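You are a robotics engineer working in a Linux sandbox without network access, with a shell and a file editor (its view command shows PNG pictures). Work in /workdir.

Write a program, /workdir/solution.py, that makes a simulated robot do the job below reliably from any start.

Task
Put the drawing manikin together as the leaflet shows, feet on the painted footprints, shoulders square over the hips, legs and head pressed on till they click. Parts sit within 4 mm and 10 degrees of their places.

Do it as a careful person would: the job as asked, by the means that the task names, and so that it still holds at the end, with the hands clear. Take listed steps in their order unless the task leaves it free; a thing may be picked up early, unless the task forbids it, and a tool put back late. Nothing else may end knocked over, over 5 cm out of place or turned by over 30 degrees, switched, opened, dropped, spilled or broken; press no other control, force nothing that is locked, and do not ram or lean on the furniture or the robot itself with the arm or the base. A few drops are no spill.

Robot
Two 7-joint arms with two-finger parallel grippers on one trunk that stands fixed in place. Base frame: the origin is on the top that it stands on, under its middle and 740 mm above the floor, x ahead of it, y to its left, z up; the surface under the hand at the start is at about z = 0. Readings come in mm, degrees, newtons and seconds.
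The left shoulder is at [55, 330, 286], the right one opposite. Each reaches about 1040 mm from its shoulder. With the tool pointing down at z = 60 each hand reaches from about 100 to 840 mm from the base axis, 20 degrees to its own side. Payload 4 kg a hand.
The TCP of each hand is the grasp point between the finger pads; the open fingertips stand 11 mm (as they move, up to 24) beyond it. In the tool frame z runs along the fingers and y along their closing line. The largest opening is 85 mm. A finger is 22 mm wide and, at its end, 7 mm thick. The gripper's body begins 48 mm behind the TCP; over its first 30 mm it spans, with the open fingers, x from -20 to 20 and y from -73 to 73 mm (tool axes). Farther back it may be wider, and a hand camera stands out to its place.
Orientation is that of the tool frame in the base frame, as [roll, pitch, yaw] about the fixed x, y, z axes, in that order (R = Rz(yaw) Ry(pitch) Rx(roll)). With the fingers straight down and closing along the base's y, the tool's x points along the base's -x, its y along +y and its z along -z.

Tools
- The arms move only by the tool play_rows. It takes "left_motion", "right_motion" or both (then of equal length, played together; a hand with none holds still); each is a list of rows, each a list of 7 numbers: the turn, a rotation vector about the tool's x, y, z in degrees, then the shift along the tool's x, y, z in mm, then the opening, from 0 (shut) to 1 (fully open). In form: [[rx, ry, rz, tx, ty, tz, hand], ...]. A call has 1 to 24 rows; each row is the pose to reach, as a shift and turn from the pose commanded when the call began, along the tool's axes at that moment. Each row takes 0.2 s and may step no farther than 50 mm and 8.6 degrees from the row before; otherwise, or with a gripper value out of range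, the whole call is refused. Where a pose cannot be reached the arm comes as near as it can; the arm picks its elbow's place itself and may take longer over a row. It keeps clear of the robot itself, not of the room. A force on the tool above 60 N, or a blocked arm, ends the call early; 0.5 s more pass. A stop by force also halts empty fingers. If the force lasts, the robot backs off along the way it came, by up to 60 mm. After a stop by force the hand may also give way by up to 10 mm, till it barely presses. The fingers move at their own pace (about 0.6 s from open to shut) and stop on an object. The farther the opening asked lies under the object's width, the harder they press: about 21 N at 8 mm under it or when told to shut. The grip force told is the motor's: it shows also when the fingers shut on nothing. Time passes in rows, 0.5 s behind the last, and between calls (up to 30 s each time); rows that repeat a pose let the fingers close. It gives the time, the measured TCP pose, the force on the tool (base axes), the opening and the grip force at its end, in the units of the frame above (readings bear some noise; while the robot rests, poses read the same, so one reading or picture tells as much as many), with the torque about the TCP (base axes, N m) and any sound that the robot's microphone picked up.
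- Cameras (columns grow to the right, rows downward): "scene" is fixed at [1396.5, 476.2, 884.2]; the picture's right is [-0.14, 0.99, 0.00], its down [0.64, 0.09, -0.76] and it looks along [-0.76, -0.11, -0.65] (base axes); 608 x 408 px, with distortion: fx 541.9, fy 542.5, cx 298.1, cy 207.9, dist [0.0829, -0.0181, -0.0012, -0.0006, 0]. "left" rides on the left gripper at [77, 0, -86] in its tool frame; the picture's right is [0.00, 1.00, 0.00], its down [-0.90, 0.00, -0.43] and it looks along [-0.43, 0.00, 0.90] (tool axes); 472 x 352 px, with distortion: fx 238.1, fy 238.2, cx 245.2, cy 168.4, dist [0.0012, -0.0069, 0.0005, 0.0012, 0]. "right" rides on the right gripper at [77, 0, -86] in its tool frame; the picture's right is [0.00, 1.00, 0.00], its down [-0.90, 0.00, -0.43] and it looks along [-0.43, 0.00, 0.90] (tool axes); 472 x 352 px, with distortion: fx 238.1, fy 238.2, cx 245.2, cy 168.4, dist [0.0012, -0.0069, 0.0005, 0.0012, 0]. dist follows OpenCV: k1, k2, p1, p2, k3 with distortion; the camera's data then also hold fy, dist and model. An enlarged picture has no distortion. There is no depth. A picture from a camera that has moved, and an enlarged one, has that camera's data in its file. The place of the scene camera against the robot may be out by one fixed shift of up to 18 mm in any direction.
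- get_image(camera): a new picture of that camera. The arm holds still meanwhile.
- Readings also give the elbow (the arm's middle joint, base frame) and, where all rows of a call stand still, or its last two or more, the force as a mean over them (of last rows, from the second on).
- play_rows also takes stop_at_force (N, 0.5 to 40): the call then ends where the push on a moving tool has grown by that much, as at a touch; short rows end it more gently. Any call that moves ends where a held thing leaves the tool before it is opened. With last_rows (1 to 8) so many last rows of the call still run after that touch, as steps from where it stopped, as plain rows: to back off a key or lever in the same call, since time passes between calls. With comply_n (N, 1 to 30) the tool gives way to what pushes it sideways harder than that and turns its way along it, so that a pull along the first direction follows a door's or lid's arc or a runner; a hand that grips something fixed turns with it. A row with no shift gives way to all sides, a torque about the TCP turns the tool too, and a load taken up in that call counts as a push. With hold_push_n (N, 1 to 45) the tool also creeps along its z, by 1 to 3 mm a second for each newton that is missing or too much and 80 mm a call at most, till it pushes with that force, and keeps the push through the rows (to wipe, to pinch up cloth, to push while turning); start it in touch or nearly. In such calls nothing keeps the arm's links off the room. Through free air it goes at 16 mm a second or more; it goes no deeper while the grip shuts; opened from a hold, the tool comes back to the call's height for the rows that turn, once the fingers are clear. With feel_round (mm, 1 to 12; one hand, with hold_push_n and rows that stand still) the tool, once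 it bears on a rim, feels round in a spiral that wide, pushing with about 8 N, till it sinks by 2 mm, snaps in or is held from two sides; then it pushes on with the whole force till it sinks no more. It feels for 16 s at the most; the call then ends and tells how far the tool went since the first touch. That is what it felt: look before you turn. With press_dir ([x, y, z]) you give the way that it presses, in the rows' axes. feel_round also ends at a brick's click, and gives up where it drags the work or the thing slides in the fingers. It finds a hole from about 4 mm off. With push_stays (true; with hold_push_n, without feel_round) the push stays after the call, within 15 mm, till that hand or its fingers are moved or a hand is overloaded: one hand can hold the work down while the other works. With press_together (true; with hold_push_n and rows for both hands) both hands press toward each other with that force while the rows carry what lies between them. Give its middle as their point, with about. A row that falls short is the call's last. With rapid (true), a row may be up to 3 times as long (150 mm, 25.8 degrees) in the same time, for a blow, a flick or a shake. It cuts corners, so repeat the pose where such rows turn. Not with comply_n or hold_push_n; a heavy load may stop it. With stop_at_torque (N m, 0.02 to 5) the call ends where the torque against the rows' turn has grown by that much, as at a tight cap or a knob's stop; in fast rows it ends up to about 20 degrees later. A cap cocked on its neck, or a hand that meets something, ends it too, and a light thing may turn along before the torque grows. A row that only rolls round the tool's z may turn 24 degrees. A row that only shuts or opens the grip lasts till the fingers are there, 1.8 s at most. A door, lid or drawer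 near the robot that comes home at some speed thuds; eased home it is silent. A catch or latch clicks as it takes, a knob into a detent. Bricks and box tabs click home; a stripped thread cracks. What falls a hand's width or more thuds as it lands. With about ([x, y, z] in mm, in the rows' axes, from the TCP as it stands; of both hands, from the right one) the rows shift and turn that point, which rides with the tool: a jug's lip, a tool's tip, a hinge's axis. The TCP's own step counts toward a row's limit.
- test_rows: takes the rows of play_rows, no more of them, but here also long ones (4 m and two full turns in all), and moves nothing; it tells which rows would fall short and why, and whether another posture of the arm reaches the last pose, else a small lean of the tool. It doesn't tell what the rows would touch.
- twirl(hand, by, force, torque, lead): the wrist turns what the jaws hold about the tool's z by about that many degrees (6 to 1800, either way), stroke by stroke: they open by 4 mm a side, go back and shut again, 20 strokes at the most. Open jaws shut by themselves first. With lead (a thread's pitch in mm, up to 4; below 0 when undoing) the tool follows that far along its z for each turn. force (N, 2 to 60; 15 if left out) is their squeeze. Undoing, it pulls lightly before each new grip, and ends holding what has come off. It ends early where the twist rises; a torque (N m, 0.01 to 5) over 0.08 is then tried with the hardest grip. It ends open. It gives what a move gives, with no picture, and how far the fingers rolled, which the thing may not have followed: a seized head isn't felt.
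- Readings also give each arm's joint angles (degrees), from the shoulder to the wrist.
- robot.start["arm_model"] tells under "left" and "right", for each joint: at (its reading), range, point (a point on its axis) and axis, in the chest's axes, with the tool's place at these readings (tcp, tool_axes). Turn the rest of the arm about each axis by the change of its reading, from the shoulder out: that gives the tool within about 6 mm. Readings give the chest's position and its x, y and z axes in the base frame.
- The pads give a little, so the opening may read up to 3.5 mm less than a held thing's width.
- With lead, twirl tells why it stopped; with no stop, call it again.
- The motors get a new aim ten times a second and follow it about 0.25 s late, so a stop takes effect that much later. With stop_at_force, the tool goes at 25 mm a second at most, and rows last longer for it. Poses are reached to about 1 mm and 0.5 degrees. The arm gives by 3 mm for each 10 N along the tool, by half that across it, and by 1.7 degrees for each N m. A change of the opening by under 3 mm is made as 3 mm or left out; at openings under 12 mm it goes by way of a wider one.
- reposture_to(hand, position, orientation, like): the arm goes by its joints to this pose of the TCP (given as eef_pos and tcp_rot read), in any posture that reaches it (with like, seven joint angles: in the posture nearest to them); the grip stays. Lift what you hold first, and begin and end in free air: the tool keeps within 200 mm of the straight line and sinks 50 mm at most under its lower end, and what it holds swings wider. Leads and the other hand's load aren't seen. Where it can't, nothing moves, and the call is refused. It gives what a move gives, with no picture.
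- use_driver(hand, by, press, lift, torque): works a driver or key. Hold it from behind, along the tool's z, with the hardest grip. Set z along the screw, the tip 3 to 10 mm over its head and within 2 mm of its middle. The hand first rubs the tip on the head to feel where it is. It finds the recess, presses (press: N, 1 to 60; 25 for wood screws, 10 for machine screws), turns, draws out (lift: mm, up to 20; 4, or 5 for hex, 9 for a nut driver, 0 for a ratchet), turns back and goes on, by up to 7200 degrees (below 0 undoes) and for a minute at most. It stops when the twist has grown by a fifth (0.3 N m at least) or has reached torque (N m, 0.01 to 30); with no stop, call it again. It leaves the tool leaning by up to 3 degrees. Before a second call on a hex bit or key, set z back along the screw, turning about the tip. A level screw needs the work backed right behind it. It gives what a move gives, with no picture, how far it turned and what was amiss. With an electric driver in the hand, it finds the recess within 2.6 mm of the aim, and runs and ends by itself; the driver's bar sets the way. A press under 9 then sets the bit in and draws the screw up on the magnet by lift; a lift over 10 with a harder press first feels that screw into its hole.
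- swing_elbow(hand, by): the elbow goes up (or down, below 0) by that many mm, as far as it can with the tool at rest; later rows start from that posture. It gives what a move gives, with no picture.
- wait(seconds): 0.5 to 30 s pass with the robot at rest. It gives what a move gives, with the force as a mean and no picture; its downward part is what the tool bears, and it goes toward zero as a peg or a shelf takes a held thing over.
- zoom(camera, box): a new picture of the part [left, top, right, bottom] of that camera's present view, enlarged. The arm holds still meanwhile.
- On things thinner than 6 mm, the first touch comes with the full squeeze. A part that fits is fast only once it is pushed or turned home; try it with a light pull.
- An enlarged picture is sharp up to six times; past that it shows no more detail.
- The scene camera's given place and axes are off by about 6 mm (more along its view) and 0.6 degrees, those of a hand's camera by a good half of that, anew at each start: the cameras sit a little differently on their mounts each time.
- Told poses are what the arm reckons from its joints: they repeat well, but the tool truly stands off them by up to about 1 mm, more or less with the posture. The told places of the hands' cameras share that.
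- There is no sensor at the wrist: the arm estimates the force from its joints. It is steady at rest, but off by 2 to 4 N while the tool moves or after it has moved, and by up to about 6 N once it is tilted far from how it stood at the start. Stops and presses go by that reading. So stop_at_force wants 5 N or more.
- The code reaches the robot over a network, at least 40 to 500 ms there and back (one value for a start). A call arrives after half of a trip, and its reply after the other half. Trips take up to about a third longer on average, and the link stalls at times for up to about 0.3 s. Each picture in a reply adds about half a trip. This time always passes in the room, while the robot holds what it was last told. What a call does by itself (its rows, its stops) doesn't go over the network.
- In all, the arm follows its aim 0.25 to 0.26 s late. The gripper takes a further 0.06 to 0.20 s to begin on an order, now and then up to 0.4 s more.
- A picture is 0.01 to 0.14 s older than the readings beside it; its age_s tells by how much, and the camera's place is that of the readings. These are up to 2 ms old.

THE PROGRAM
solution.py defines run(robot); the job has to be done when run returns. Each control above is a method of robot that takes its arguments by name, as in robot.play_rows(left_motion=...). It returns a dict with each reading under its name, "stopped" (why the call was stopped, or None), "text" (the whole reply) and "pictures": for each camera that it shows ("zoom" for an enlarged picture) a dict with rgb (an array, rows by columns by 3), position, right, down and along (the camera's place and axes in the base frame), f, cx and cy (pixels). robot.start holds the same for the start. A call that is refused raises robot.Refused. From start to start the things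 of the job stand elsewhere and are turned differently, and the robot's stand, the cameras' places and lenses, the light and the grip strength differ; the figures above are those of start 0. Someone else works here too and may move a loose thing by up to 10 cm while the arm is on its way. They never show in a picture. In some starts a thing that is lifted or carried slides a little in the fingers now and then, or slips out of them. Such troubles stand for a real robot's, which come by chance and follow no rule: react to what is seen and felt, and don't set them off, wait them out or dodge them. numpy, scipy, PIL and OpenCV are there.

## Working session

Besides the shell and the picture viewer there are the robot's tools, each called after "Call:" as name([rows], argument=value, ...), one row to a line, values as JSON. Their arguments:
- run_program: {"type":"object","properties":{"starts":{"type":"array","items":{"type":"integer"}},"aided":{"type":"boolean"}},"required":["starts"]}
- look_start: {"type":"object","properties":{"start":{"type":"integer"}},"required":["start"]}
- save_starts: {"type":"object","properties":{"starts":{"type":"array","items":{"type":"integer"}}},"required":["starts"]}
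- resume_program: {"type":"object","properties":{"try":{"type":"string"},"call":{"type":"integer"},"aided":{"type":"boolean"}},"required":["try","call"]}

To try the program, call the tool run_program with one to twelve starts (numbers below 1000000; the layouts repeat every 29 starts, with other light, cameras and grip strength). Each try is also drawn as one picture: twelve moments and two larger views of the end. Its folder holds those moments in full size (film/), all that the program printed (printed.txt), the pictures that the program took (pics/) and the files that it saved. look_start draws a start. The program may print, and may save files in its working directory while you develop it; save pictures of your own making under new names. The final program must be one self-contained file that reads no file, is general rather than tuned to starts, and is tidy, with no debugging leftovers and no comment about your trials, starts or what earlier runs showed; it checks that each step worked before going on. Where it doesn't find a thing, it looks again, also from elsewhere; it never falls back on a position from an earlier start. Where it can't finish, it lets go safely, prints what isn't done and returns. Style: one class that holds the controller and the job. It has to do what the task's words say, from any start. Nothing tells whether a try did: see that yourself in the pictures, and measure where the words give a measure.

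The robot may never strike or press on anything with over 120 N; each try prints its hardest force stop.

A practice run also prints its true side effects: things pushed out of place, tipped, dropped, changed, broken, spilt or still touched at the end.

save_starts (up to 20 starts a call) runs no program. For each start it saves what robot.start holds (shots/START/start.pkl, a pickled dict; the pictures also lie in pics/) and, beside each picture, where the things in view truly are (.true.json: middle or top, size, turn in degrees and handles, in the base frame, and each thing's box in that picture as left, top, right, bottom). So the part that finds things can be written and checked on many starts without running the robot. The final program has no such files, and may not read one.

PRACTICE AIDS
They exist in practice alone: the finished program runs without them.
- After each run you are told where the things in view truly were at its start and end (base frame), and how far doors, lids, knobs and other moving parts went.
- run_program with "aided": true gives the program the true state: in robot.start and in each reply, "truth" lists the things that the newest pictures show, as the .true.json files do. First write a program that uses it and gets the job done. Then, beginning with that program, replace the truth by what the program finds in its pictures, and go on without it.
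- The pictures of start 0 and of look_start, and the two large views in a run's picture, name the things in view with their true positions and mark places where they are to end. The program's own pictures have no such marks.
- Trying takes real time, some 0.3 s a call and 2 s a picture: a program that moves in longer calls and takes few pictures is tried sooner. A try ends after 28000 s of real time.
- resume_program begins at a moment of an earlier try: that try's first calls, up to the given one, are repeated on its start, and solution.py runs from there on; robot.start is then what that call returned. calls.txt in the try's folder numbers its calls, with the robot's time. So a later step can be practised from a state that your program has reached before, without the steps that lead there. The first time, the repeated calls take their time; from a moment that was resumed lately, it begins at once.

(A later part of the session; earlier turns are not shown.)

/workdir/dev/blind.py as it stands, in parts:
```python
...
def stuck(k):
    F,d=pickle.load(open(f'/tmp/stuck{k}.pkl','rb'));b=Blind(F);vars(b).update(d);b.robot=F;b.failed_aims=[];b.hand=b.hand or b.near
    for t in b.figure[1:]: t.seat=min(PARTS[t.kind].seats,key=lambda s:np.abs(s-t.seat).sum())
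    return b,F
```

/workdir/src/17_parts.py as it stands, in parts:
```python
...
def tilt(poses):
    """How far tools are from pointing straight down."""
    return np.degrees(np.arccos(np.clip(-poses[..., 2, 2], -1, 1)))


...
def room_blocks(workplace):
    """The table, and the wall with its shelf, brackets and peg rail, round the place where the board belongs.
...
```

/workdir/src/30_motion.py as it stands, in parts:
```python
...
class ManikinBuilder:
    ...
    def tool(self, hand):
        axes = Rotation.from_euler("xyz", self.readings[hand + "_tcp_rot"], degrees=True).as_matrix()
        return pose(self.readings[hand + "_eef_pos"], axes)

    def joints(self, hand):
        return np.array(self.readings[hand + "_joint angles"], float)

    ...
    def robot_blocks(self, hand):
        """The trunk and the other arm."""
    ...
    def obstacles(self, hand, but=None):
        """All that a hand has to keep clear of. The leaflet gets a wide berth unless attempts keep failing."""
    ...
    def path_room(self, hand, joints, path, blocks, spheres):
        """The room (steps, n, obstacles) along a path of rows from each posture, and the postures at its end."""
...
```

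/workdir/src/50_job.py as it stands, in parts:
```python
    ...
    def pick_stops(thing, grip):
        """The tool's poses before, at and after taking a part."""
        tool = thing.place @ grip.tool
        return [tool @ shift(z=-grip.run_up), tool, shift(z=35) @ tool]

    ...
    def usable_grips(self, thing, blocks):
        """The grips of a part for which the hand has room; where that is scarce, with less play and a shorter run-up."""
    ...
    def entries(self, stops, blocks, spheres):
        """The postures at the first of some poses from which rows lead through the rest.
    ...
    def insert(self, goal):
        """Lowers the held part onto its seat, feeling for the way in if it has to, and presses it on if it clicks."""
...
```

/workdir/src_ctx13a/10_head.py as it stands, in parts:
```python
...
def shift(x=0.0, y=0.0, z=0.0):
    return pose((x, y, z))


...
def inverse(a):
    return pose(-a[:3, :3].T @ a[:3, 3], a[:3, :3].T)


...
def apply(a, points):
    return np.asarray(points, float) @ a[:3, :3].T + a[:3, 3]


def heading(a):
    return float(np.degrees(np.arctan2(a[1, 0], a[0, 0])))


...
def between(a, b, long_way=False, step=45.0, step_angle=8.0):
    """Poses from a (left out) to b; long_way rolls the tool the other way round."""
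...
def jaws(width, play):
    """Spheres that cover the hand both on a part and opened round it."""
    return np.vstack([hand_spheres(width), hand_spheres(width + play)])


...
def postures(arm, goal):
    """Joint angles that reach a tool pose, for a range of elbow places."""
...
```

```bash
cd /workdir; cat src/40_look.py; sleep 540; grep -E 'END|STUCK|Trying|^--' /tmp/blind_?.txt | cut -c1-200
```

```text
    # ------------------------------------------------------------ looking

    def look(self, hand, points=None, margin=0.0):
        """A view from a hand's camera, enlarged to some points with so many mm round them."""
        whole = self.robot.start["pictures"][hand]
        size = np.array(whole["rgb"].shape[1::-1], float)
        low, high = np.zeros(2), size
        if points is not None:
            local = apply(inverse(self.tool(hand) @ self.mount[hand]), np.reshape(points, (-1, 3)))
            scale = whole["f"] / np.maximum(local[:, 2:], 30)
            pixels = local[:, :2] * scale + (whole["cx"], whole["cy"])
            low = np.clip((pixels - margin * scale).min(0), 0, size - 30)
            high = np.clip((pixels + margin * scale).max(0), low + 30, size)
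        picture = self.call("zoom", camera=hand, box=[*low.tolist(), *high.tolist()])["pictures"]["zoom"]
        view = read_view(picture, self.tool(hand) @ self.mount[hand])
        view.hiders = [(shape(self.width(h)), self.tool(h), 1.5) for h in HANDS for shape in (finger_pads, finger_links)]
        view.load = [] if self.held is None else [(SHAPES[self.held.kind], self.held.place, 1.5)]
        return view

    def preview(self, hand, tool):
        """A view that tells what a hand's camera would see from a tool pose, past the fingers and what they hold."""
        view = read_view(self.robot.start["pictures"][hand], tool @ self.mount[hand])
        if self.held is not None:
            view.hiders = [(shape(self.width(hand)), tool, 1.5) for shape in (finger_pads, finger_links)]
            view.hiders.append((SHAPES[self.held.kind], tool @ self.held.hold, 1.5))
        return view

    def look_at(self, hand, things, margin):
        return self.look(hand, joined(things).points, margin)

    def amid(self, views, things, grow=1.5):
        """The views, with all else that is known to be there, grown by so much, hiding these things."""
        others = [(SHAPES[t.kind], t.place, 6.0 if t.kind == "leaflet" else grow) for t in self.loose + self.figure
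                  if t.kind != "stud" and not any(t is s for s in things)]
        carried = any(t is self.held for t in things)
        return [changed(view, hiders=view.hiders + others + ([] if carried else view.load)) for view in views]

    def measure(self, views, things, pivot, doubt, reach=4.0, enough=0.8, grow=1.5):
        """The motion that brings things from where they are thought to be to where the views show them.

        Also tells the share of their outline that agrees with the views then."""
        return best_fit(self.amid(views, things, grow), joined(things), pivot, doubt, reach, enough)

    def calibrate(self, hand):
        """Finds where the hand's camera sits, from the finger pads that it sees."""
        width, tool = self.width(hand), self.tool(hand)
        views = [self.look(hand, apply(tool, (0, side * (width / 2 + 5), fingertip(width) - 15)), 30) for side in (-1, 1)]
        views = [changed(view, camera=CAMERA_MOUNT, hiders=[(finger_links(width), np.eye(4), 1.0)]) for view in views]
        pads = finger_pads(width)
        for start in [shift(x, y) for x in (-4, 0, 4) for y in (-4, 0, 4)]:
            place = fit(views, pads, CAMERA_MOUNT, (4, 4, 4, 0.01, 0.01, 0.01), 5, start)
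            share = np.mean([agreement([view], pads, place) for view in views])
            if share > self.mount_share[hand]:
                self.mount[hand], self.mount_share[hand] = inverse(place) @ CAMERA_MOUNT, share

    def face(self, hand, target, distance):
        """Brings a hand's camera to where it sees a point from above. Tells whether it got there."""
        aim = apply(CAMERA_MOUNT, (0, -0.1 * distance, distance))
        goals = [pose(target) @ turn("z", yaw) @ turn("y", 180 + lean) @ pose(-aim)
                 for yaw in range(0, 360, 30) for lean in (0, -18, 18)]
        return self.visit_nearest(hand, goals, opening=None if self.held else MAX_OPENING)

    # ------------------------------------------------------------ finding the parts

    def ground(self, points):
        """The height of table, board or plinth under some points."""
        on_board = (np.abs(apply(inverse(self.board), points)[..., :2]) < (380, 150)).all(-1)
        on_plinth = np.linalg.norm((points - self.figure[0].place[:3, 3])[..., :2], axis=-1) < 60
        return np.where(on_plinth, 30.0, 10.0 * on_board)

    def wood_in(self, hand, view):
        """The maps of the wood in a view that no known thing accounts for."""
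        fixtures = [(SHAPES[t.kind], t.place, 3.0) for t in self.figure + self.loose if t.kind in ("plinth", "rack")]
        view = self.amid([changed(view, hiders=view.hiders + fixtures)], [])[0]
        return wood_maps(view, self.board, self.grey[hand])

    def refine(self, view, small, maps, guess, enough=0.0):
        """A part fitted to a view from a guess, with the merit of that fit; most parts are to be found upright."""
        body, place = SHAPES[guess.kind], guess.place
        standing = abs(place[2, 2]) > 0.999
        if standing:
            place = shift(z=self.ground(place[:3, 3]) - apply(place, body.points)[:, 2].min()) @ place
        thing, pivot = SimpleNamespace(kind=guess.kind, place=place), pose(apply(place, body.centre))
        doubt = (2.3, 2.3, 0.8, *[0.2 if standing else 5] * 2, 5)
        moved, thing.share = self.measure([view], [thing], pivot, doubt, enough=enough)
        thing.place = moved @ place
        _, covered, size = slide(small, maps, body, thing.place, 0)
        seen = ((silhouette(small, body, thing.place) % 3 > 0) & maps.any(2)).sum()
        thing.upright = thing.kind == "stud" or is_upright(thing.kind, thing.place)
        thing.merit = min(covered / max(maps.sum(2).clip(0).sum(), 1), 1) + thing.share + 0.1 * thing.upright
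        thing.sound = thing.share > 0.75 or (thing.share > 0.4 and covered > 0.5 * seen and seen > 0.3 * size)
        return thing

    def likely_poses(self, kind, spot):
        """The ways in which a part may rest at a spot, each with its centre over the origin."""
        poses, body = list(rest_poses(kind)), SHAPES[kind]
        local = apply(inverse(self.board), spot)[:2]
        beyond = np.abs(local) - (380, 150)
        if abs(beyond.max()) < 30 and kind not in LIMBS:
            outward = self.board[:3, :2] @ (np.sign(local) * (beyond == beyond.max()))
            for angle in (18, 34):
                lean = pose(axes=Rotation.from_rotvec(angle * np.cross(UP, outward), degrees=True).as_matrix())
                leaning = [lean @ rest for rest in rest_poses(kind) if is_upright(kind, rest)]
                poses += [shift(*-apply(p, body.centre)[:2], -apply(p, body.points)[:, 2].min()) @ p for p in leaning]
        return poses

    def guesses(self, small, maps, patch):
        """The kinds and poses of the missing parts whose outlines cover a patch of wood best."""
        found, reach = [], int(np.sqrt(patch.mask.sum())) + 8
        for kind in [kind for kind in PARTS if kind in self.sought()]:
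            for rest in self.likely_poses(kind, patch.middle):
                height = apply(rest, SHAPES[kind].centre)[2]
                floor = self.ground(on_level(small, patch.pixel, height + 10))
                place = pose(on_level(small, patch.pixel, height + floor) - height * UP) @ rest
                place, covered, _ = slide(small, maps, SHAPES[kind], place, reach)
                found.append((covered * (1.1 if is_upright(kind, place) else 1), kind, place))
        found.sort(key=lambda entry: -entry[0])
        best = []
        for covered, kind, place in found[:150]:
            if len(best) < 9 and covered > 0.6 * found[0][0] and all(
                    kind != other or difference(kind, place, pose_) > (17 if kind != "leg" else 32) for other, pose_ in best):
                best.append((kind, place))
        for kind, place in best:
            body = SHAPES[kind]
            for step in (5, 2):
                pivot = pose(apply(place, body.centre))
                turns = [pivot @ turn("z", yaw) @ inverse(pivot) @ place for yaw in (0, -step, step)]
                place = max((slide(small, maps, body, each, 6) for each in turns), key=lambda slid: slid[1])[0]
            yield SimpleNamespace(kind=kind, place=self.let_down(small, body, place))
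            if np.ptp(self.ground(apply(place, body.points))) > 0 and kind in LIMBS:
                yield SimpleNamespace(kind=kind, place=settled(body, place, self.ground))

    def let_down(self, view, body, place):
        """A body's pose, moved along the line of sight till it touches the ground."""
        for _ in range(3):
            points, centre = apply(place, body.points), apply(place, body.centre)
            height = centre[2] - 0.9 * (points[:, 2] - self.ground(points)).min()
            place = pose(on_level(view, project(view, centre)[0], height) - centre) @ place
        return place

    def identify(self, hand, view, spot, presumed=None):
        """What a view shows at a spot, where some known part may be presumed.

        Tells the part, or None, and whether there is any wood at all."""
        small = shrunk(view, min(1.2 * project(view, spot)[1] / view.f, 1.0))
        maps, pixel = self.wood_in(hand, small), project(small, spot)[0]
        patch = min(wood_patches(small, maps), default=None,
                    key=lambda patch: cdist([pixel[::-1]], np.argwhere(patch.mask)).min())
        guesses = [presumed] if presumed else []
        if patch is not None:
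            maps = np.where(cv2.dilate(patch.mask.astype(np.uint8), disc(3))[..., None], maps, np.minimum(maps, 0))
            if patch.area < 90:
                guesses.append(SimpleNamespace(kind="stud", place=pose(on_level(small, patch.pixel, 15) - 5 * UP)))
        found = [self.refine(view, small, maps, guess, 0.7) for guess in guesses]
        if patch is not None and patch.area > 60 and not any(t.upright and t.merit > 1.62 for t in found):
            found += [self.refine(view, small, maps, guess) for guess in self.guesses(small, maps, patch)]
            found.sort(key=lambda thing: -thing.merit)
            found += [self.refine(view, small, maps, thing, 0.75) for thing in found[:2]]
        return max((thing for thing in found if thing.sound), key=lambda thing: thing.merit, default=None), patch is not None

    def missing(self):
        """The kinds of the parts that the figure still lacks, in their order."""
        left = list(ORDER)
        for thing in self.figure[1:]:
            left.remove(thing.kind)
        return left

    def sought(self):
        """The kinds of the parts that may be lying about."""
        return self.missing() + ([self.unchecked.kind] if self.unchecked else [])

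    def forget(self, thing):
        self.loose = [t for t in self.loose if t is not thing]

    def recheck(self, hand, thing, strict):
        """Looks whether a known part is still where it was. Unless strict, a poor view doesn't overrule a good one."""
        self.forget(thing)
        points = apply(thing.place, SHAPES[thing.kind].points)
        found, wood = self.identify(hand, self.look(hand, points, 22), points.mean(0), thing)
        if wood and not strict and (found is None or found.merit < min(thing.merit, SURE)):
            found = thing
        elif found is not None and found.kind == thing.kind:
            place = min((found.place @ same for same in symmetries(thing.kind)), key=lambda p: turning(p, thing.place))
            thing.place, thing.merit, found = place, found.merit, thing
        self.loose += [found] if found else []

    def check_rack(self, hand, whole):
        """Looks for arms at those slots of the rack in which none is known; a hook may have lodged askew there."""
        for slot in self.board @ RACK_SLOTS:
            arm = SimpleNamespace(kind="arm", place=slot)
            if all(apart(t.place, slot)[0] > 25 for t in self.loose) and in_sight(whole, joined([arm]).points).all():
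                views = self.amid([self.look_at(hand, [arm], 15)], [arm])
                askew = [slot @ shift(z=8) @ turn("z", angle) @ inverse(slot) for angle in (-18, 0, 18)]
                moved, share = best_fit(views, joined([arm]), slot, (3, 3, 3, 5, 5, 10), 4, 0.7, askew)
                if share > 0.45:
                    self.loose.append(changed(arm, place=moved @ slot, merit=2))

    def take_grey(self, hand, whole):
        """Notes the tint that the grey board has in a hand's camera."""
        bare = board_top(whole, self.board) & uncovered(self.amid([whole], [])[0]) & (whole.image.max(2) < 245)
        if bare.sum() > 6000:
            self.grey[hand] = np.median(tints(whole.image[bare]), 0)

    def scan(self, hand, target=None):
        """Brings what is known of the parts in a hand's sight up to date, or of those round one part only."""
        whole = self.look(hand)
        if target is None and len(self.overviews) < 7:
            self.overviews.append(whole)
            self.find_leaflet()
        self.take_grey(hand, whole)
        if target is None and not self.has_found(["arm"]):
            self.check_rack(hand, whole)

        def wanted(point):
            return target is None or np.linalg.norm((point - target.place[:3, 3])[:2]) < 150

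        for thing in [t for t in self.loose if t.kind in PARTS and not is_hanging(t) and wanted(t.place[:3, 3])]:
            if thing is target or in_sight(self.amid([whole], [thing])[0], joined([thing]).points).mean() > 0.9:
                self.recheck(hand, thing, thing is target)
        tried = []
        for _ in range(20):
            patches = [patch for patch in wood_patches(whole, self.wood_in(hand, whole))
                       if wanted(patch.middle) and patch.area > (0 if target else 60)
                       and not any((mask & patch.mask).sum() > 0.7 * (mask | patch.mask).sum() for mask in tried)]
            if not patches:
                break
            tried.append(patches[0].mask)
            found, _ = self.identify(hand, self.look(hand, patches[0].corners, 25), patches[0].middle)
            self.loose += [found] if found else []

    # ------------------------------------------------------------ the workplace

    def fixtures(self):
        """The things that go with the board."""
        return self.figure + [t for t in self.loose if t.kind == "rack" or is_hanging(t)]

    def place_board(self, board):
        for thing in self.fixtures():
            thing.place = board @ inverse(self.board) @ thing.place
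        self.board = self.workplace = board

    def fit_board(self, views, doubt, reach, enough):
        """Lays the board and what goes with it on the edges in some views. Tells how well they agree."""
        things = [SimpleNamespace(kind="board", place=self.board)] + self.fixtures()
        moved, share = self.measure(views, things, self.board, doubt, reach, enough)
        self.place_board(level(moved @ self.board))
        return share

    def locate_board(self, hand, spans=(50, 50, 7)):
        """Sets the board's place right from a hand's camera. Tells whether the board shows there."""
        whole, before = self.look(hand), self.board
        board, share = best_stand([changed(whole, hiders=whole.hiders + whole.load)], board_pairs(8), before, spans, (5, 5, 1))
        if share > 0.2:
            self.place_board(board)
            self.fit_board([whole], (8, 8, 0.1, 0.05, 0.05, 2), 16, 0.0)
            views = [whole] + [self.look_at(hand, [t], 20) for t in self.fixtures()
                               if t.kind not in PARTS and in_sight(whole, joined([t]).points).mean() > 0.5]
            if self.fit_board(views, (3, 3, 0.5, 0.05, 0.05, 1), 5, 0.7) > 0.25:
                return True
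        self.place_board(before)
        return False

    def find_board_again(self):
        """Looks whether the board has been shifted with all that stands on it; the room stays where it is."""
        workplace, self.surprises = self.workplace, 0
        found = self.face(self.hand, apply(self.board, STATIONS[0]), 400) and self.locate_board(self.hand, (110, 110, 14))
        self.workplace = workplace
        if found:
            self.scan(self.hand)

    def look_at_scene(self):
        height, width = self.robot.start["pictures"]["scene"]["rgb"].shape[:2]
        picture = self.call("zoom", camera="scene", box=[0, 0, width, height])["pictures"]["zoom"]
        axes = np.column_stack([picture[name] for name in ("right", "down", "along")])
        return read_view(picture, squared(pose(picture["position"], axes)))

    def find_workplace(self):
        """Finds the board, roughly from where the cameras are and then closely with the hand that is farther off."""
        scene, views = self.look_at_scene(), [self.look(hand) for hand in HANDS]
        rough, _ = best_stand([shrunk(view, 0.5) for view in [scene] + views], board_pairs(20), shift(440),
                              (440, 800, 180), (20, 20, 4))
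        rough, _ = best_stand([scene], board_pairs(8), rough, (40, 40, 6), (5, 5, 1))
        self.place_board(rough)
        self.near, self.far = sorted(HANDS, key=lambda hand: np.linalg.norm(self.arms[hand].shoulder - rough[:3, 3]))
        self.hand, end = self.far, np.sign(apply(inverse(rough), self.arms[self.far].shoulder)[0])
        for x in (170, 260, 80):
            if self.face(self.far, apply(rough, (end * x, 0, 10)), 400):
                self.calibrate(self.far)
                if self.locate_board(self.far):
                    scene.camera = self.board @ inverse(rough) @ scene.camera
                    self.overviews = [scene] + views
                    return
        raise RuntimeError("the work board is not to be seen")

    def find_leaflet(self):
        """Finds the leaflet behind the board in all the wide views taken so far."""
        place, _ = best_stand(self.overviews, leaflet_pairs(10), self.board @ shift(y=230), (300, 70, 21), (10, 10, 3))
        place, _ = best_stand(self.overviews, leaflet_pairs(5), place, (12, 12, 3), (3, 3, 1))
        self.loose = [t for t in self.loose if t.kind != "leaflet"] + [SimpleNamespace(kind="leaflet", place=place)]
/tmp/blind_a.txt:-- 2 grip leg (280, 60); plan stand_off ['leg'] 10 9; plan stand_off ['leg'] 5 20; FAKE seated leg [ 0.  0. -1.] 0.0
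/tmp/blind_a.txt:grip neck (265, 0); plan stand_off ['neck'] None 25; Trying again: the arm finds no way there.
/tmp/blind_a.txt:grip neck None; grip neck None; Trying again: the hand has no room to take the neck.
/tmp/blind_a.txt:plan stand_off ['neck'] None 26; Trying again: the arm finds no way there.
/tmp/blind_a.txt:grip neck None; grip neck None; Trying again: the hand has no room to take the neck.
/tmp/blind_a.txt:plan stand_off ['neck'] None 26; Trying again: the arm finds no way there.
/tmp/blind_a.txt:grip neck None; grip neck None; Trying again: the hand has no room to take the neck.
/tmp/blind_a.txt:plan stand_off ['neck'] None 25; Trying again: the arm finds no way there.
/tmp/blind_a.txt:STUCK neck END 311.6 cpu 218 rep 32 seated 7
/tmp/blind_a.txt:-- 10 grip leg (222, 45); FAKE seated leg [-0.  0. -1.] -0.0
/tmp/blind_a.txt:END 403.5 cpu 109 rep 35 seated 9
/tmp/blind_a.txt:-- 16 grip leg None; FAKE seated leg [-0. -0. -1.] 0.0
/tmp/blind_a.txt:END 315.1 cpu 85 rep 9 seated 9
/tmp/blind_a.txt:-- 0 FAKE seated leg [-0.  0. -1.] -0.0
/tmp/blind_a.txt:grip arm (117, 3); plan stand_off ['arm'] None 18; Trying again: the arm finds no way there.
/tmp/blind_a.txt:END 307.7 cpu 120 rep 14 seated 9
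/tmp/blind_b.txt:-- 6 FAKE seated leg [-0.  -0.1 -1. ] 0.0
/tmp/blind_b.txt:END 287.9 cpu 83 rep 9 seated 9
/tmp/blind_b.txt:-- 12 grip leg None; FAKE seated leg [-0.  0. -1.] 0.0
/tmp/blind_b.txt:grip head (200, 60); plan stand_off ['head'] 7 21; plan stand_off ['head'] None 18; Trying again: the arm finds no way there.
/tmp/blind_b.txt:plan stand_off ['head'] None 17; Trying again: the arm finds no way there.
/tmp/blind_b.txt:END 487.8 cpu 204 rep 51 seated 9
/tmp/blind_b.txt:-- 25 grip leg (239, 44); plan stand_off ['leg'] 4 8; FAKE seated leg [-0.  0. -1.] 0.0
/tmp/blind_b.txt:END 421.3 cpu 104 rep 48 seated 9
```

```bash
cd /workdir; sed -n 1,60p /tmp/blind_a.txt | cut -c1-260; cat dev/blind.py; ls shots | tr '\n' ' '
```

```text
-- 2 grip leg (280, 60); plan stand_off ['leg'] 10 9; plan stand_off ['leg'] 5 20; FAKE seated leg [ 0.  0. -1.] 0.0
FAKE seated leg [-0.  0. -1.] 0.0
FAKE seated hips [ 0.  0. -1.] -0.0
FAKE seated ball [-0.  0. -1.] 180.0
FAKE seated chest [ 0.  0. -1.] -0.0
grip arm (100, 12); FAKE seated arm [-0.  0. -1.] 0.0
FAKE seated arm [-0. -0. -1.] 0.0
grip neck (265, 0); plan stand_off ['neck'] None 25; Trying again: the arm finds no way there.
grip neck None; grip neck None; Trying again: the hand has no room to take the neck.
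plan stand_off ['neck'] None 26; Trying again: the arm finds no way there.
grip neck None; grip neck None; Trying again: the hand has no room to take the neck.
plan stand_off ['neck'] None 26; Trying again: the arm finds no way there.
grip neck None; grip neck None; Trying again: the hand has no room to take the neck.
plan stand_off ['neck'] None 25; Trying again: the arm finds no way there.
STUCK neck END 311.6 cpu 218 rep 32 seated 7
-- 10 grip leg (222, 45); FAKE seated leg [-0.  0. -1.] -0.0
grip leg None; grip leg None; FAKE set down leg [-57.6 -72.7  18.4] [-1. -0.  0.]
FAKE seated leg [ 0.  0. -1.] -0.0
FAKE seated hips [ 0.  0. -1.] 0.0
FAKE seated ball [-0.  0. -1.] 180.0
grip chest (241, 40); plan stand_off ['chest'] 7 10; FAKE seated chest [ 0. -0. -1.] -0.0
grip arm (96, 3); FAKE seated arm [ 0. -0. -1.] -0.0
FAKE seated arm [-0. -0. -1.] -0.0
grip neck (98, 15); FAKE seated neck [ 0.  0. -1.] -0.0
FAKE seated head [-0.  0. -1.] 150.0
The manikin is put together.
END 403.5 cpu 109 rep 35 seated 9
/tmp/built_14491.py:1015: UserWarning: Gimbal lock detected. Setting third angle to zero since it is not possible to uniquely determine all angles.
  reply = getattr(self.robot, name)(**arguments)
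-- 16 grip leg None; FAKE seated leg [-0. -0. -1.] 0.0
grip leg None; grip leg None; FAKE set down leg [-161.6  -39.6   10. ] [-0.  0.  1.]
FAKE seated leg [ 0. -0. -1.] -0.0
FAKE seated hips [-0.  0. -1.] 0.0
FAKE seated ball [ 0.  0. -1.] 180.0
FAKE seated chest [-0. -0. -1.] 0.0
FAKE seated arm [-0. -0. -1.] 0.0
FAKE seated arm [-0. -0. -1.] 0.0
FAKE seated neck [ 0. -0. -1.] -30.0
FAKE seated head [ 0.  0. -1.] -30.0
The manikin is put together.
END 315.1 cpu 85 rep 9 seated 9
-- 0 FAKE seated leg [-0.  0. -1.] -0.0
FAKE seated leg [ 0. -0. -1.] -0.0
grip hips (127, 30); FAKE seated hips [ 0. -0. -1.] 0.0
FAKE seated ball [ 0. -0. -1.] -60.0
FAKE seated chest [ 0.  0. -1.] -0.0
grip arm (117, 3); plan stand_off ['arm'] None 18; Trying again: the arm finds no way there.
FAKE seated arm [-0.  0. -1.] -0.0
FAKE seated arm [-0. -0. -1.] -0.0
FAKE seated neck [-0. -0. -1.] 120.0
grip head (105, 15); FAKE seated head [-0. -0. -1.] 30.0
The manikin is put together.
END 307.7 cpu 120 rep 14 seated 9
"""planner regression: the job on the fake robot, without vision"""
from fake import *
class Blind(Logged):
    quiet=True
    def look(s,*a,**k): return None
    def calibrate(s,h): pass
    def find_workplace(s):
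        F=s.robot;s.place_board(F.board);s.overviews=[0];s.near,s.far=HANDS if F.board[1,3]>0 else HANDS[::-1];s.hand=s.far
        s.loose=[changed(t,merit=2) for t in F.things if t.kind not in('board','plinth')]
        s.fudge()
        assert s.face(s.far,apply(s.board,(np.sign(apply(inverse(s.board),s.arms[s.far].shoulder)[0])*170,0,10)),400)
    def scan(s,hand,target=None):
        if target is None and s.figure[1:]+s.failed_aims: s.loose=[changed(t,merit=2) for t in s.robot.things if t.kind not in('board','plinth') and not(t.kind in PARTS and s.robot.seat_of(t))];s.fudge()
    def fudge(s):
        d=float(os.environ.get('LF',0));e=np.sign(apply(inverse(s.board),s.arms[s.near].shoulder)[0])
        for t in s.loose:
            if t.kind=='leaflet': t.place=t.place@shift(e*d,-d/2,0)
    def search(s,kinds):
        if getattr(s,'tour',0):
            end=np.sign(apply(inverse(s.board),s.arms[s.near].shoulder)[0]);print('TOUR',[int(s.face(s.near,p,400)) for p in apply(s.board,STATIONS*(end,1,1))]);s.tour=0
        s.scan(s.near)
    def measure(s,*a,**k): return np.eye(4),1.
    def measure_hold(s,v): pass
    def locate_board(s,h,*a): return True
    def set_roll(s,*a): pass
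    def step(s):
        if len(s.failed_aims)>=int(os.environ.get("NF",7)): raise KeyError
        super().step()
    def has_dropped_on(s,k): return False
    def choose_grip(s,thing,goals):
        g=ManikinBuilder.choose_grip(s,thing,goals)
        if g is None or (g.cost>90 and not s.__dict__.get('dup')==(thing.kind,len(s.figure))): s.dup=(thing.kind,len(s.figure));print('grip',thing.kind,g and (round(g.cost),round(float(tilt(thing.place@g.tool)))),end='; ')
        return g
    def plan_travel(s,*a):
        t0=time.time();w=super().plan_travel(*a);dt=time.time()-t0
        if w is None or dt>8: print('plan',sys._getframe(2).f_code.co_name,s.missing()[:1],w and len(w[1]),round(dt),end='; ')
        return w
if __name__=='__main__':
    opt=dict(a.split('=') for a in sys.argv[2:])
    for k in eval(sys.argv[1]):
        print('--',k,end=' ');F=Fake(k,opt.get('slip','').split(','),[a for a in opt.get('lying','').split(',') if a],int(opt.get('seed',0)))
        b=Blind(F);b.tour=int(opt.get('tour',0));t0=time.time()
        try: b.build()
        except KeyError: pickle.dump((F,{a:c for a,c in vars(b).items()}),open(f'/tmp/stuck{k}.pkl','wb'));print('STUCK',b.missing()[0],end=' ')
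        print('END',F.r['clock'],'cpu',round(time.time()-t0),'rep',F.repost,'seated',sum(bool(F.seat_of(t)) for t in F.things if t.kind in PARTS),flush=True)

def stuck(k):
    F,d=pickle.load(open(f'/tmp/stuck{k}.pkl','rb'));b=Blind(F);vars(b).update(d);b.robot=F;b.failed_aims=[];b.hand=b.hand or b.near
    for t in b.figure[1:]: t.seat=min(PARTS[t.kind].seats,key=lambda s:np.abs(s-t.seat).sum())
    return b,F
0 1 10 1000 11 12 121 13 134 14 145 15 16 165 17 179 18 183 19 198 199 2 20 2001 2002 2003 2004 2005 2006 2007 2008 2009 2010 2011 2012 2013 2014 2015 2016 2017 2018 2019 2020 2021 2022 2023 2024 2025 2026 2027 2028 2029 2030 2031 2032 2033 2034 2035 2036 2037 2038 2039 2040 2041 2042 2043 2044 2045 2046 2047 2048 2049 2050 2051 2052 2053 2054 2055 2056 2057 2058 21 22 23 24 25 26 27 28 29 3 30 31 39 4 5 500000 58 59 6 60 61 62 63 64 65 66 67 68 69 7 70 71 72 73 74 75 76 77 8 88 9 
```

```bash
cd /workdir/dev; cat > /tmp/s2.py <<'E'
import sys; sys.path.insert(0,'/workdir/dev')
from blind import *
import __main__; __main__.Blind=Blind
b,F=stuck(2)
np.set_printoptions(precision=1,suppress=True,linewidth=160)
print(b.near,b.hand,b.board[:3,3],heading(b.board))
for t in b.loose: print(t.kind,t.place[:3,3],apply(inverse(b.board),t.place[:3,3]),t.place[:3,2])
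print('joints',b.joints(b.near),b.tool(b.near)[:3,3], 'far',b.joints(b.far),b.tool(b.far)[:3,3])
b.cut_off=[];b.hand=b.near
t=[t for t in b.loose if t.kind=='neck'][0];t.rest=t.place
blocks=b.obstacles(b.near,but=t)
gs=b.usable_grips(t,blocks);print(len(gs))
n=0
for g in gs[::3]:
    e=b.entries(b.pick_stops(t,g),blocks,jaws(g.width,g.play))
    if len(e):
        n+=1
        if n<40: print(round(float(tilt(t.place@g.tool))),g.drawback//1,g.run_up,len(e),e[0],e[-1])
print(n)
E
OMP_NUM_THREADS=1 python3 /tmp/s2.py
```

```text
left left [450. 327.   0.] 45.0
neck [522. 627.   0.] [263.  161.2   0. ] [0. 0. 1.]
head [617. 530.  10.] [261.6  25.5  10. ] [0. 0. 1.]
leaflet [320.3 493.2   0. ] [ 25.8 209.2   0. ] [0. 0. 1.]
rack [570.2 560.3  10. ] [250.  80.  10.] [0. 0. 1.]
joints [-118.2  -34.2  -77.    96.4  -33.3   91.9   -2.5] [400.8 320.2 327.7] far [  76.6   12.6   83.7   98.7  -12.7   80.1 -170.8] [ 400.  -279.9  330. ]
2
0 194.0 70 14 [ 114.6  -58.7  118.7   82.4   52.8   70.2 -117.1] [ 169.2  -52.3 -131.4   79.8  139.5  -66.   129.7]
1
```

```bash
cd /workdir/dev; cat > /tmp/s2.py <<'E'
import sys; sys.path.insert(0,'/workdir/dev')
from blind import *
import __main__; __main__.Blind=Blind
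b,F=stuck(2)
np.set_printoptions(precision=1,suppress=True,linewidth=160)
b.cut_off=[];b.hand=b.near
t=[t for t in b.loose if t.kind=='neck'][0];t.rest=t.place
for nf in (0,2,6):
  b.failed_aims=[shift(z=2000)]*nf
  blocks=b.obstacles(b.near,but=t)
  gs=b.usable_grips(t,blocks);print('nf',nf,len(gs))
  for g in gs[:14]:
    e=b.entries(b.pick_stops(t,g),blocks,jaws(g.width,g.play))
    print('  ',round(float(tilt(t.place@g.tool))),round(heading(t.place@g.tool)),g.drawback//1,g.run_up,len(e),np.reshape(e,(-1,7))[:,0].round())
E
OMP_NUM_THREADS=1 python3 /tmp/s2.py; sed -n 1,40p fake.py; grep -l 'start2$' -r /dev/null; ls -d ../runs/*_start{2,31,60,89,176} 2>/dev/null
```

```text
nf 0 2
   0 115 194.0 70 14 [115. 119. 126. 134. 154. 162. 169. 115. 119. 126. 134. 154. 162. 169.]
   0 115 172.0 70 14 [115. 119. 126. 134. 154. 162. 169. 115. 119. 126. 134. 154. 162. 169.]
nf 2 6
   0 130 80.0 70 14 [115. 119. 126. 135. 154. 163. 170. 115. 119. 126. 135. 154. 163. 170.]
   0 130 104.0 70 14 [114. 119. 126. 134. 154. 162. 169. 114. 119. 126. 134. 154. 163. 169.]
   0 130 58.0 70 14 [115. 119. 126. 135. 154. 163. 170. 115. 119. 126. 135. 154. 163. 170.]
   0 130 82.0 70 14 [114. 119. 126. 134. 154. 162. 169. 114. 119. 126. 134. 154. 162. 169.]
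   0 115 194.0 70 14 [115. 119. 126. 134. 154. 162. 169. 115. 119. 126. 134. 154. 162. 169.]
   0 115 172.0 70 14 [115. 119. 126. 134. 154. 162. 169. 115. 119. 126. 134. 154. 162. 169.]
nf 6 6
   0 130 80.0 70 14 [115. 119. 126. 135. 154. 163. 170. 115. 119. 126. 135. 154. 163. 170.]
   0 130 104.0 70 14 [114. 119. 126. 134. 154. 162. 169. 114. 119. 126. 134. 154. 163. 169.]
   0 130 58.0 70 14 [115. 119. 126. 135. 154. 163. 170. 115. 119. 126. 135. 154. 163. 170.]
   0 130 82.0 70 14 [114. 119. 126. 134. 154. 162. 169. 114. 119. 126. 134. 154. 162. 169.]
   0 115 194.0 70 14 [115. 119. 126. 134. 154. 162. 169. 115. 119. 126. 134. 154. 162. 169.]
   0 115 172.0 70 14 [115. 119. 126. 134. 154. 162. 169. 115. 119. 126. 134. 154. 162. 169.]
"""stand-in for the robot: kinematics, ray-cast pictures, crude grasping, seating, slips"""
import pickle,json,os
from exp import *
COL={'light':(200,155,104),'dark':(112,85,66),'steel':(150,152,158),'black':(35,35,38),'white':(235,235,235),'hole':(25,18,12),'grey':(128,128,128)}
def load_truth(k):
    T={}
    for c in['scene','left','right']:
        for t in json.load(open(f'/workdir/shots/{k}/pics/000_{c}.true.json'))['things']: T[(t['name'],tuple(t['centre']))]=t
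    return list(T.values())
def render(items,C,f,c,size):
    W,H=size;v=SimpleNamespace(camera=C,f=f,centre=np.array(c),size=np.array(size))
    u=np.stack(np.meshgrid((np.arange(W)-c[0])/f,(np.arange(H)-c[1])/f),-1);rays=(u@C[:3,:2].T+C[:3,2]).astype(np.float32)
    depth=np.where(rays[...,2]<-.01,-C[2,3]/np.minimum(rays[...,2],-.01),1e5);im=np.empty((H,W,3),np.float32);im[:]=(178,160,134);L=unit((.3,.4,1))
    for body,place in items:
        back=inverse(place);eye=apply(back,C[:3,3])
        for pc in body.pieces:
            m=paint(v,apply(place,pc.points),blank(v))>0
            if not m.any(): continue
            pl=pc.planes[pc.planes[:,:3]@eye+pc.planes[:,3]>0]
            if not len(pl): continue
            n=(pl[:,:3]@place[:3,:3].T).astype(np.float32);t=(-(pl[:,:3]@eye+pl[:,3])).astype(np.float32)/np.minimum(rays[m]@n.T,-1e-3)
            k=t.argmax(1);d=np.minimum(t[np.arange(len(k)),k],np.linalg.norm(pc.points-eye,axis=1).max());ok=d<depth[m];idx=tuple(a[ok] for a in np.nonzero(m))
            depth[idx]=d[ok];im[idx]=np.array(COL[pc.tone])*(.62+.38*np.clip(n[k[ok]]@L,-.3,1))[:,None]
        for mk in body.marks:
            if mk.tone=='crease': continue
            P=apply(place,mk.points+mk.lift*(abs(mk.lift[2])>1)*.0);nz=place[:3,:3]@unit(mk.lift)
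            if (C[:3,3]-P[0])@nz<=0: continue
            m=paint(v,P,blank(v))>0;t=((P[0]+place[:3,:3]@mk.lift-C[:3,3])@nz)/np.minimum(rays[m]@nz,-1e-3)
            ok=np.abs(t-depth[m])<1.;im[tuple(a[ok] for a in np.nonzero(m))]=COL[mk.tone]
    return np.clip(cv2.GaussianBlur(im,(0,0),.5)+np.random.default_rng(0).normal(0,1.5,im.shape),0,255).astype(np.uint8)
class Fake:
    class Refused(Exception): pass
    def __init__(s,k,slip=(),lying=(),seed=0):
        s.rng=np.random.default_rng(seed);s.slip=list(slip)
        s.start=pickle.load(open(f'/workdir/shots/{k}/start.pkl','rb'));T=s.start['truth']=load_truth(k)
        s.r={k:v for k,v in s.start.items() if k not in('pictures','truth','arm_model')}
        chest=pose(s.start['chest position'],np.array(s.start['chest axes']).T);s.arms={h:read_arm(s.start['arm_model'][h],chest,s.r[h+'_joint angles']) for h in HANDS}
        b=[t for t in T if kind_of(t)=='board'][0];s.board=pose([*b['centre'][:2],0])@turn('z',b['yaw'])
        s.things=[SimpleNamespace(kind=kind_of(t),place=s.guess(t)) for t in T if kind_of(t) not in('board','plinth','arm')]
        s.plinth=s.board@PLINTH_ON_BOARD
../runs/013_start89
../runs/024_start2
../runs/025_start176
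../runs/035_start2
```

```bash
cd /workdir; python3 - <<'E'
import json,glob
for s in (2,31,60):
    f=sorted(glob.glob(f'shots/{s}/pics/*scene*.true.json'))
    if f:
        d=json.load(open(f[0]))
        d=d if isinstance(d,list) else d.get('things',d)
        for t in d:
            if 'neck' in str(t.get('name')) or 'leaf' in str(t.get('name')) or 'head' in str(t.get('name')): print(s,str(t)[:220])
E
diff <(cat src_ctx13a/*.py) <(cat src/*.py) | head -80
```

```text
2 {'name': 'manikin neck', 'centre': [522.0, 627.0, 6.0], 'size': [15.0, 15.0, 12.0], 'yaw': 40.0, 'tilt': 0, 'foot_top_z': [0.0, 12.0], 'box': [473, 339, 484, 351]}
2 {'name': 'manikin head', 'centre': [617.0, 530.0, 28.0], 'size': [27.0, 27.0, 36.0], 'yaw': -91.0, 'tilt': 0, 'foot_top_z': [10.0, 47.0], 'box': [396, 351, 415, 372]}
2 {'name': 'leaflet', 'centre': [257.0, 566.0, 133.0], 'size': [420.0, 193.0, 265.0], 'yaw': 41.0, 'tilt': 0, 'foot_top_z': [0.0, 265.0], 'box': [388, 54, 612, 329]}
31 {'name': 'manikin neck', 'centre': [522.0, 627.0, 6.0], 'size': [15.0, 15.0, 12.0], 'yaw': 40.0, 'tilt': 0, 'foot_top_z': [0.0, 12.0], 'box': [468, 340, 478, 352]}
31 {'name': 'manikin head', 'centre': [617.0, 530.0, 28.0], 'size': [27.0, 27.0, 36.0], 'yaw': -91.0, 'tilt': 0, 'foot_top_z': [10.0, 47.0], 'box': [395, 359, 413, 379]}
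31 {'name': 'leaflet', 'centre': [257.0, 566.0, 133.0], 'size': [420.0, 193.0, 265.0], 'yaw': 41.0, 'tilt': 0, 'foot_top_z': [0.0, 265.0], 'box': [378, 49, 612, 328]}
60 {'name': 'manikin neck', 'centre': [522.0, 627.0, 6.0], 'size': [15.0, 15.0, 12.0], 'yaw': 40.0, 'tilt': 0, 'foot_top_z': [0.0, 12.0], 'box': [444, 277, 451, 285]}
60 {'name': 'manikin head', 'centre': [617.0, 530.0, 28.0], 'size': [27.0, 27.0, 36.0], 'yaw': -91.0, 'tilt': 0, 'foot_top_z': [10.0, 47.0], 'box': [406, 295, 419, 311]}
60 {'name': 'leaflet', 'centre': [257.0, 566.0, 133.0], 'size': [420.0, 193.0, 265.0], 'yaw': 41.0, 'tilt': 0, 'foot_top_z': [0.0, 265.0], 'box': [329, 96, 506, 269]}
579,581c579,583
<     """Ways to grip a part as it rests: tool poses in its frame, each with its width, site and drawback."""
<     up, found = thing.place[2, :3], []
<     level = np.degrees(np.arctan2(up[1], up[0])) if np.hypot(*up[:2]) > 0.2 else 0.0
---
>     """Ways to grip a part as it rests: tool poses in its frame, each with its width, site and drawback.
> 
>     A round part that lies may also be taken by its two ends, if only to move it."""
>     up, sites = thing.place[2, :3], []
>     spins = np.arange(0, 360, 15) + (np.degrees(np.arctan2(up[1], up[0])) if np.hypot(*up[:2]) > 0.2 else 0)
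583c585
<         for spin in np.arange(0, 360, 15) + level if across_y == across_x else (0, 90, 180, 270):
---
>         for spin in spins if across_y == across_x else (0, 90, 180, 270):
585,591c587,596
<             for lean in range(-165, 181, 15):
<                 site = shift(x, 0, z) @ turn("z", spin) @ turn("y", lean) @ turn("x", 180)
<                 if tilt(thing.place @ site) < 62 and abs(up @ site[:3, 1]) < 0.45:
<                     found += [SimpleNamespace(tool=site @ shift(off, 0, depth - fingertip(width)), width=width, site=site,
<                                               drawback=25 * rank + (width - across_y) + 120 / depth + 8 * abs(off))
<                               for depth in (2.5, 4.5, 6, 8, 11, 15) for off in (0, -4, 4, -7, 7)]
<     return found
---
>             sites += [(shift(x, 0, z) @ turn("z", spin) @ turn("y", lean) @ turn("x", 180), width, 25 * rank + width - across_y)
>                       for lean in range(-165, 181, 15)]
>     if PARTS[thing.kind].spins > 2:
>         length = SHAPES[thing.kind].points[:, 2].max()
>         sites += [(shift(z=length / 2) @ turn("z", spin) @ turn("x", side), length, 100) for spin in spins for side in (-90, 90)]
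>     slope = max(0.45, 0.1 + min(abs(up @ site[:3, 1]) for site, _, _ in sites))
>     return [SimpleNamespace(tool=site @ shift(off, 0, depth - fingertip(width)), width=width, site=site,
>                             drawback=drawback + 120 / depth + 8 * abs(off))
>             for site, width, drawback in sites if tilt(thing.place @ site) < 62 and abs(up @ site[:3, 1]) < slope
>             for depth in (2.5, 4.5, 6, 8, 11, 15) for off in (0, -4, 4, -7, 7)]
595c600,602
<     """The table, and the wall with its shelf, brackets and peg rail, round the place where the board belongs."""
---
>     """The table, and the wall with its shelf, brackets and peg rail, round the place where the board belongs.
> 
>     The pegs get more room above them."""
599c606
<     pegs = [rod(*apply(workplace, [(x, 530, 450), (x, 447, 464)]), 13) for x in (-400, -200, 0)]
---
>     pegs = [rod(*apply(workplace, [(x, 530, z), (x, 447, z + 14)]), 13) for x in (-400, -200, 0) for z in (450, 500)]
1333c1340,1341
<         if self.play(hand, path + path[-1:], opening)["stopped"]:
---
>         reply = self.play(hand, path + path[-1:], opening)
>         if reply["stopped"] or "leant on" in reply["text"]:
1772c1780
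<     def pick_stops(grip):
---
>     def pick_stops(thing, grip):
1774c1782,1783
<         return [grip @ shift(z=-70), grip, shift(z=35) @ grip]
---
>         tool = thing.place @ grip.tool
>         return [tool @ shift(z=-grip.run_up), tool, shift(z=35) @ tool]
1784c1793
<         """The grips of a part for which the hand has room; where that is scarce, the fingers get less play."""
---
>         """The grips of a part for which the hand has room; where that is scarce, with less play and a shorter run-up."""
1790c1799
<         for play, margin, drawback in ((PICK_PLAY, 1.2, 0), (PICK_PLAY / 2, 0.4, 90)):
---
>         for play, margin, run_up, drawback in ((PICK_PLAY, 1.2, 70, 0), (PICK_PLAY / 2, 0.4, 70, 90), (PICK_PLAY / 2, 0.4, 35, 180)):
1795c1804,1805
<                 usable += [changed(grips[i], play=play, drawback=grips[i].drawback + drawback) for i in some]
---
>                 some = some[hand_gap(picks[some] @ shift(z=-run_up), jaws(width, play), blocks) > margin]
>                 usable += [changed(grips[i], play=play, run_up=run_up, drawback=grips[i].drawback + drawback) for i in some]
1848c1858
<             first = weighted_entries(self.pick_stops(thing.place @ grip.tool), jaws(grip.width, grip.play))
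---
>             first = weighted_entries(self.pick_stops(thing, grip), jaws(grip.width, grip.play))
1920c1930
<         stops = self.pick_stops(thing.place @ grip.tool)
---
>         stops = self.pick_stops(thing, grip)
1935,1936c1945,1946
<         stops = self.pick_stops(thing.place @ grip.tool)
```

```bash
cd /workdir/dev; cat > /tmp/s2.py <<'E'
import sys; sys.path.insert(0,'/workdir/dev')
from blind import *
import __main__; __main__.Blind=Blind
import exp
b,F=stuck(2)
np.set_printoptions(precision=1,suppress=True,linewidth=160)
b.cut_off=[];b.hand=b.near
t=[t for t in b.loose if t.kind=='neck'][0];t.rest=t.place
b.failed_aims=[shift(z=2000)]*2
blocks=b.obstacles(b.near,but=t)
print(len(b.robot_blocks(b.near)),len(room_blocks(b.workplace)),len(blocks))
g=b.usable_grips(t,blocks)[2]
stops=b.pick_stops(t,g);sp=jaws(g.width,g.play)
q=postures(b.arms[b.near],stops[0]);path=[p for a,c in zip(stops,stops[1:]) for p in between(a,c,step=30)]
room,_=b.path_room(b.near,q,path,blocks,sp);m=room.min(0)
for a,r in zip(q,m): print(a[:5].round(),[(int(i),round(float(r[i]))) for i in np.argsort(r)[:3]])
E
OMP_NUM_THREADS=1 python3 /tmp/s2.py; grep -n -i neck ../runs/025_start176/detail.txt ../runs/035_start2/detail.txt | cut -c1-200 | head -20; grep -E 'END|STUCK|Trying|^--' /tmp/blind_?.txt | cut -c1-170 | tail -22
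```

```text
8 12 60
[111. -72.  96.  83.  72.] [(22, -12), (8, 2), (20, 3)]
[112. -65. 107.  83.  63.] [(18, -9), (22, -1), (8, 2)]
[115. -59. 119.  83.  53.] [(8, 2), (20, 3), (22, 5)]
[119. -53. 132.  83.  42.] [(8, 2), (20, 3), (22, 5)]
[126. -48. 146.  82.  29.] [(8, 2), (20, 3), (22, 5)]
[135. -45. 163.  82.  15.] [(8, 1), (20, 3), (22, 5)]
[ 154.  -45. -163.   81.  -15.] [(8, 1), (20, 3), (22, 5)]
[ 163.  -48. -146.   81.  -28.] [(8, 2), (20, 3), (22, 5)]
[ 170.  -52. -131.   80.  -41.] [(8, 2), (20, 3), (22, 5)]
[ 111.  -72.   96.   83. -108.] [(22, -12), (8, 2), (20, 3)]
[ 112.  -65.  107.   83. -117.] [(18, -9), (22, -1), (8, 2)]
[ 115.  -59.  119.   83. -127.] [(8, 2), (20, 3), (22, 5)]
[ 119.  -53.  132.   83. -138.] [(8, 2), (20, 3), (22, 5)]
[ 126.  -48.  146.   82. -151.] [(8, 2), (20, 3), (22, 5)]
[ 135.  -45.  163.   82. -165.] [(8, 1), (20, 3), (22, 5)]
[ 154.  -45. -163.   81.  165.] [(8, 1), (20, 3), (22, 5)]
[ 163.  -48. -146.   81.  152.] [(8, 2), (20, 3), (22, 5)]
[ 170.  -52. -131.   80.  139.] [(8, 2), (20, 3), (22, 5)]
../runs/025_start176/detail.txt:7:       identify 11 [252. 160.  20.] [] -> ('neck', array([270.5, 161.5,   6. ]), [0.0, 0.0, 1.0], 1.73) 4.3
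../runs/025_start176/detail.txt:16:       identify 21 [261. 161.   6.] ['neck'] -> ('neck', array([263.1, 159.9,   6.2]), [0.0, -0.0, 1.0], 1.81) 0.2
../runs/025_start176/detail.txt:21:       identify 26 [263. 160.   6.] ['neck'] -> ('neck', array([262.8, 160.4,   6. ]), [0.0, -0.0, 1.0], 1.79) 0.1
../runs/025_start176/detail.txt:28:       identify 33 [263. 160.   6.] ['neck'] -> ('neck', array([263.4, 160.4,   5.9]), [0.0, -0.0, 1.0], 1.8) 0.2
../runs/025_start176/detail.txt:36:       identify 41 [263. 160.   6.] ['neck'] -> ('neck', array([262.8, 159.5,   5.9]), [0.0, -0.0, 1.0], 1.86) 0.1
../runs/025_start176/detail.txt:42:       identify 47 [263. 159.   6.] ['neck'] -> ('neck', array([265.3, 160.4,   6.4]), [0.0, -0.0, 1.0], 1.8) 0.1
../runs/025_start176/detail.txt:47:       identify 52 [265. 160.   6.] ['neck'] -> ('neck', array([265.6, 162.5,   6.1]), [0.0, -0.0, 1.0], 1.78) 0.2
../runs/025_start176/detail.txt:243:       identify 118 [266. 162.   6.] ['neck'] -> ('neck', array([264. , 162.4,   5.8]), [0.0, 0.0, 1.0], 1.88) 0.1
../runs/025_start176/detail.txt:283:       identify 128 [264. 162.   6.] ['neck'] -> ('neck', array([264.1, 162.3,   5.8]), [0.0, 0.0, 1.0], 1.82) 0.1
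../runs/025_start176/detail.txt:297:       identify 137 [264. 162.   6.] ['neck'] -> ('neck', array([264.3, 162.7,   5.9]), [0.0, 0.0, 1.0], 1.87) 0.2
../runs/025_start176/detail.txt:305:       identify 145 [264. 163.   6.] ['neck'] -> ('neck', array([263.8, 161.3,   5.8]), [0.0, 0.0, 1.0], 1.88) 0.1
../runs/025_start176/detail.txt:311:       identify 151 [264. 161.   6.] ['neck'] -> ('neck', array([263.8, 160.5,   5.9]), [0.0, 0.0, 1.0], 1.79) 0.1
../runs/025_start176/detail.txt:313:       identify 153 [399. 133.  20.] [] -> ('neck', array([420.1, 148.3,   7.6]), [0.38, 0.92, -0.01], 0.73) 2.4
../runs/025_start176/detail.txt:322:       identify 162 [264. 161.   6.] ['neck'] -> ('neck', array([264.1, 162.2,   6.1]), [0.0, 0.0, 1.0], 1.9) 0.2
../runs/025_start176/detail.txt:323:       identify 163 [420. 148.   8.] ['neck'] -> None 0.5
../runs/025_start176/detail.txt:335:       identify 173 [264. 162.   6.] ['neck'] -> ('neck', array([265.6, 163.8,   6. ]), [0.0, 0.0, 1.0], 1.72) 0.2
../runs/025_start176/detail.txt:337:       identify 175 [300.  71.  20.] [] -> ('neck', array([297.6,  84. ,  17.5]), [0.38, 0.92, 0.06], 1.02) 2.7
../runs/025_start176/detail.txt:338:       identify 176 [300.  62.  20.] [] -> ('neck', array([297.2,  59.1,  17.5]), [0.38, 0.92, -0.0], 1.29) 5.3
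../runs/025_start176/detail.txt:339:       identify 177 [200.  71.  20.] [] -> ('neck', array([202.4,  72.7,  17.5]), [0.38, 0.92, 0.05], 1.15) 2.9
../runs/025_start176/detail.txt:347:       identify 181 [297.  59.  18.] ['neck'] -> None 0.5
/tmp/blind_a.txt:END 403.5 cpu 109 rep 35 seated 9
/tmp/blind_a.txt:-- 16 grip leg None; FAKE seated leg [-0. -0. -1.] 0.0
/tmp/blind_a.txt:END 315.1 cpu 85 rep 9 seated 9
/tmp/blind_a.txt:-- 0 FAKE seated leg [-0.  0. -1.] -0.0
/tmp/blind_a.txt:grip arm (117, 3); plan stand_off ['arm'] None 18; Trying again: the arm finds no way there.
/tmp/blind_a.txt:END 307.7 cpu 120 rep 14 seated 9
/tmp/blind_a.txt:-- 5 FAKE seated leg [ 0.  0. -1.] 0.0
/tmp/blind_a.txt:END 303.2 cpu 100 rep 14 seated 9
/tmp/blind_b.txt:-- 6 FAKE seated leg [-0.  -0.1 -1. ] 0.0
/tmp/blind_b.txt:END 287.9 cpu 83 rep 9 seated 9
/tmp/blind_b.txt:-- 12 grip leg None; FAKE seated leg [-0.  0. -1.] 0.0
/tmp/blind_b.txt:grip head (200, 60); plan stand_off ['head'] 7 21; plan stand_off ['head'] None 18; Trying again: the arm finds no way there.
/tmp/blind_b.txt:plan stand_off ['head'] None 17; Trying again: the arm finds no way there.
/tmp/blind_b.txt:END 487.8 cpu 204 rep 51 seated 9
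/tmp/blind_b.txt:-- 25 grip leg (239, 44); plan stand_off ['leg'] 4 8; FAKE seated leg [-0.  0. -1.] 0.0
/tmp/blind_b.txt:END 421.3 cpu 104 rep 48 seated 9
/tmp/blind_b.txt:-- 3 plan stand_off ['leg'] 3 8; FAKE seated leg [-0.  0. -1.] -0.0
/tmp/blind_b.txt:grip ball (138, 0); plan stand_off ['ball'] None 19; Trying again: the arm finds no way there.
/tmp/blind_b.txt:plan stand_off ['ball'] None 19; Trying again: the arm finds no way there.
/tmp/blind_b.txt:grip ball None; grip ball None; Trying again: the hand has no room to take the ball.
/tmp/blind_b.txt:plan stand_off ['ball'] None 20; Trying again: the arm finds no way there.
/tmp/blind_b.txt:END 381.7 cpu 246 rep 26 seated 9
```

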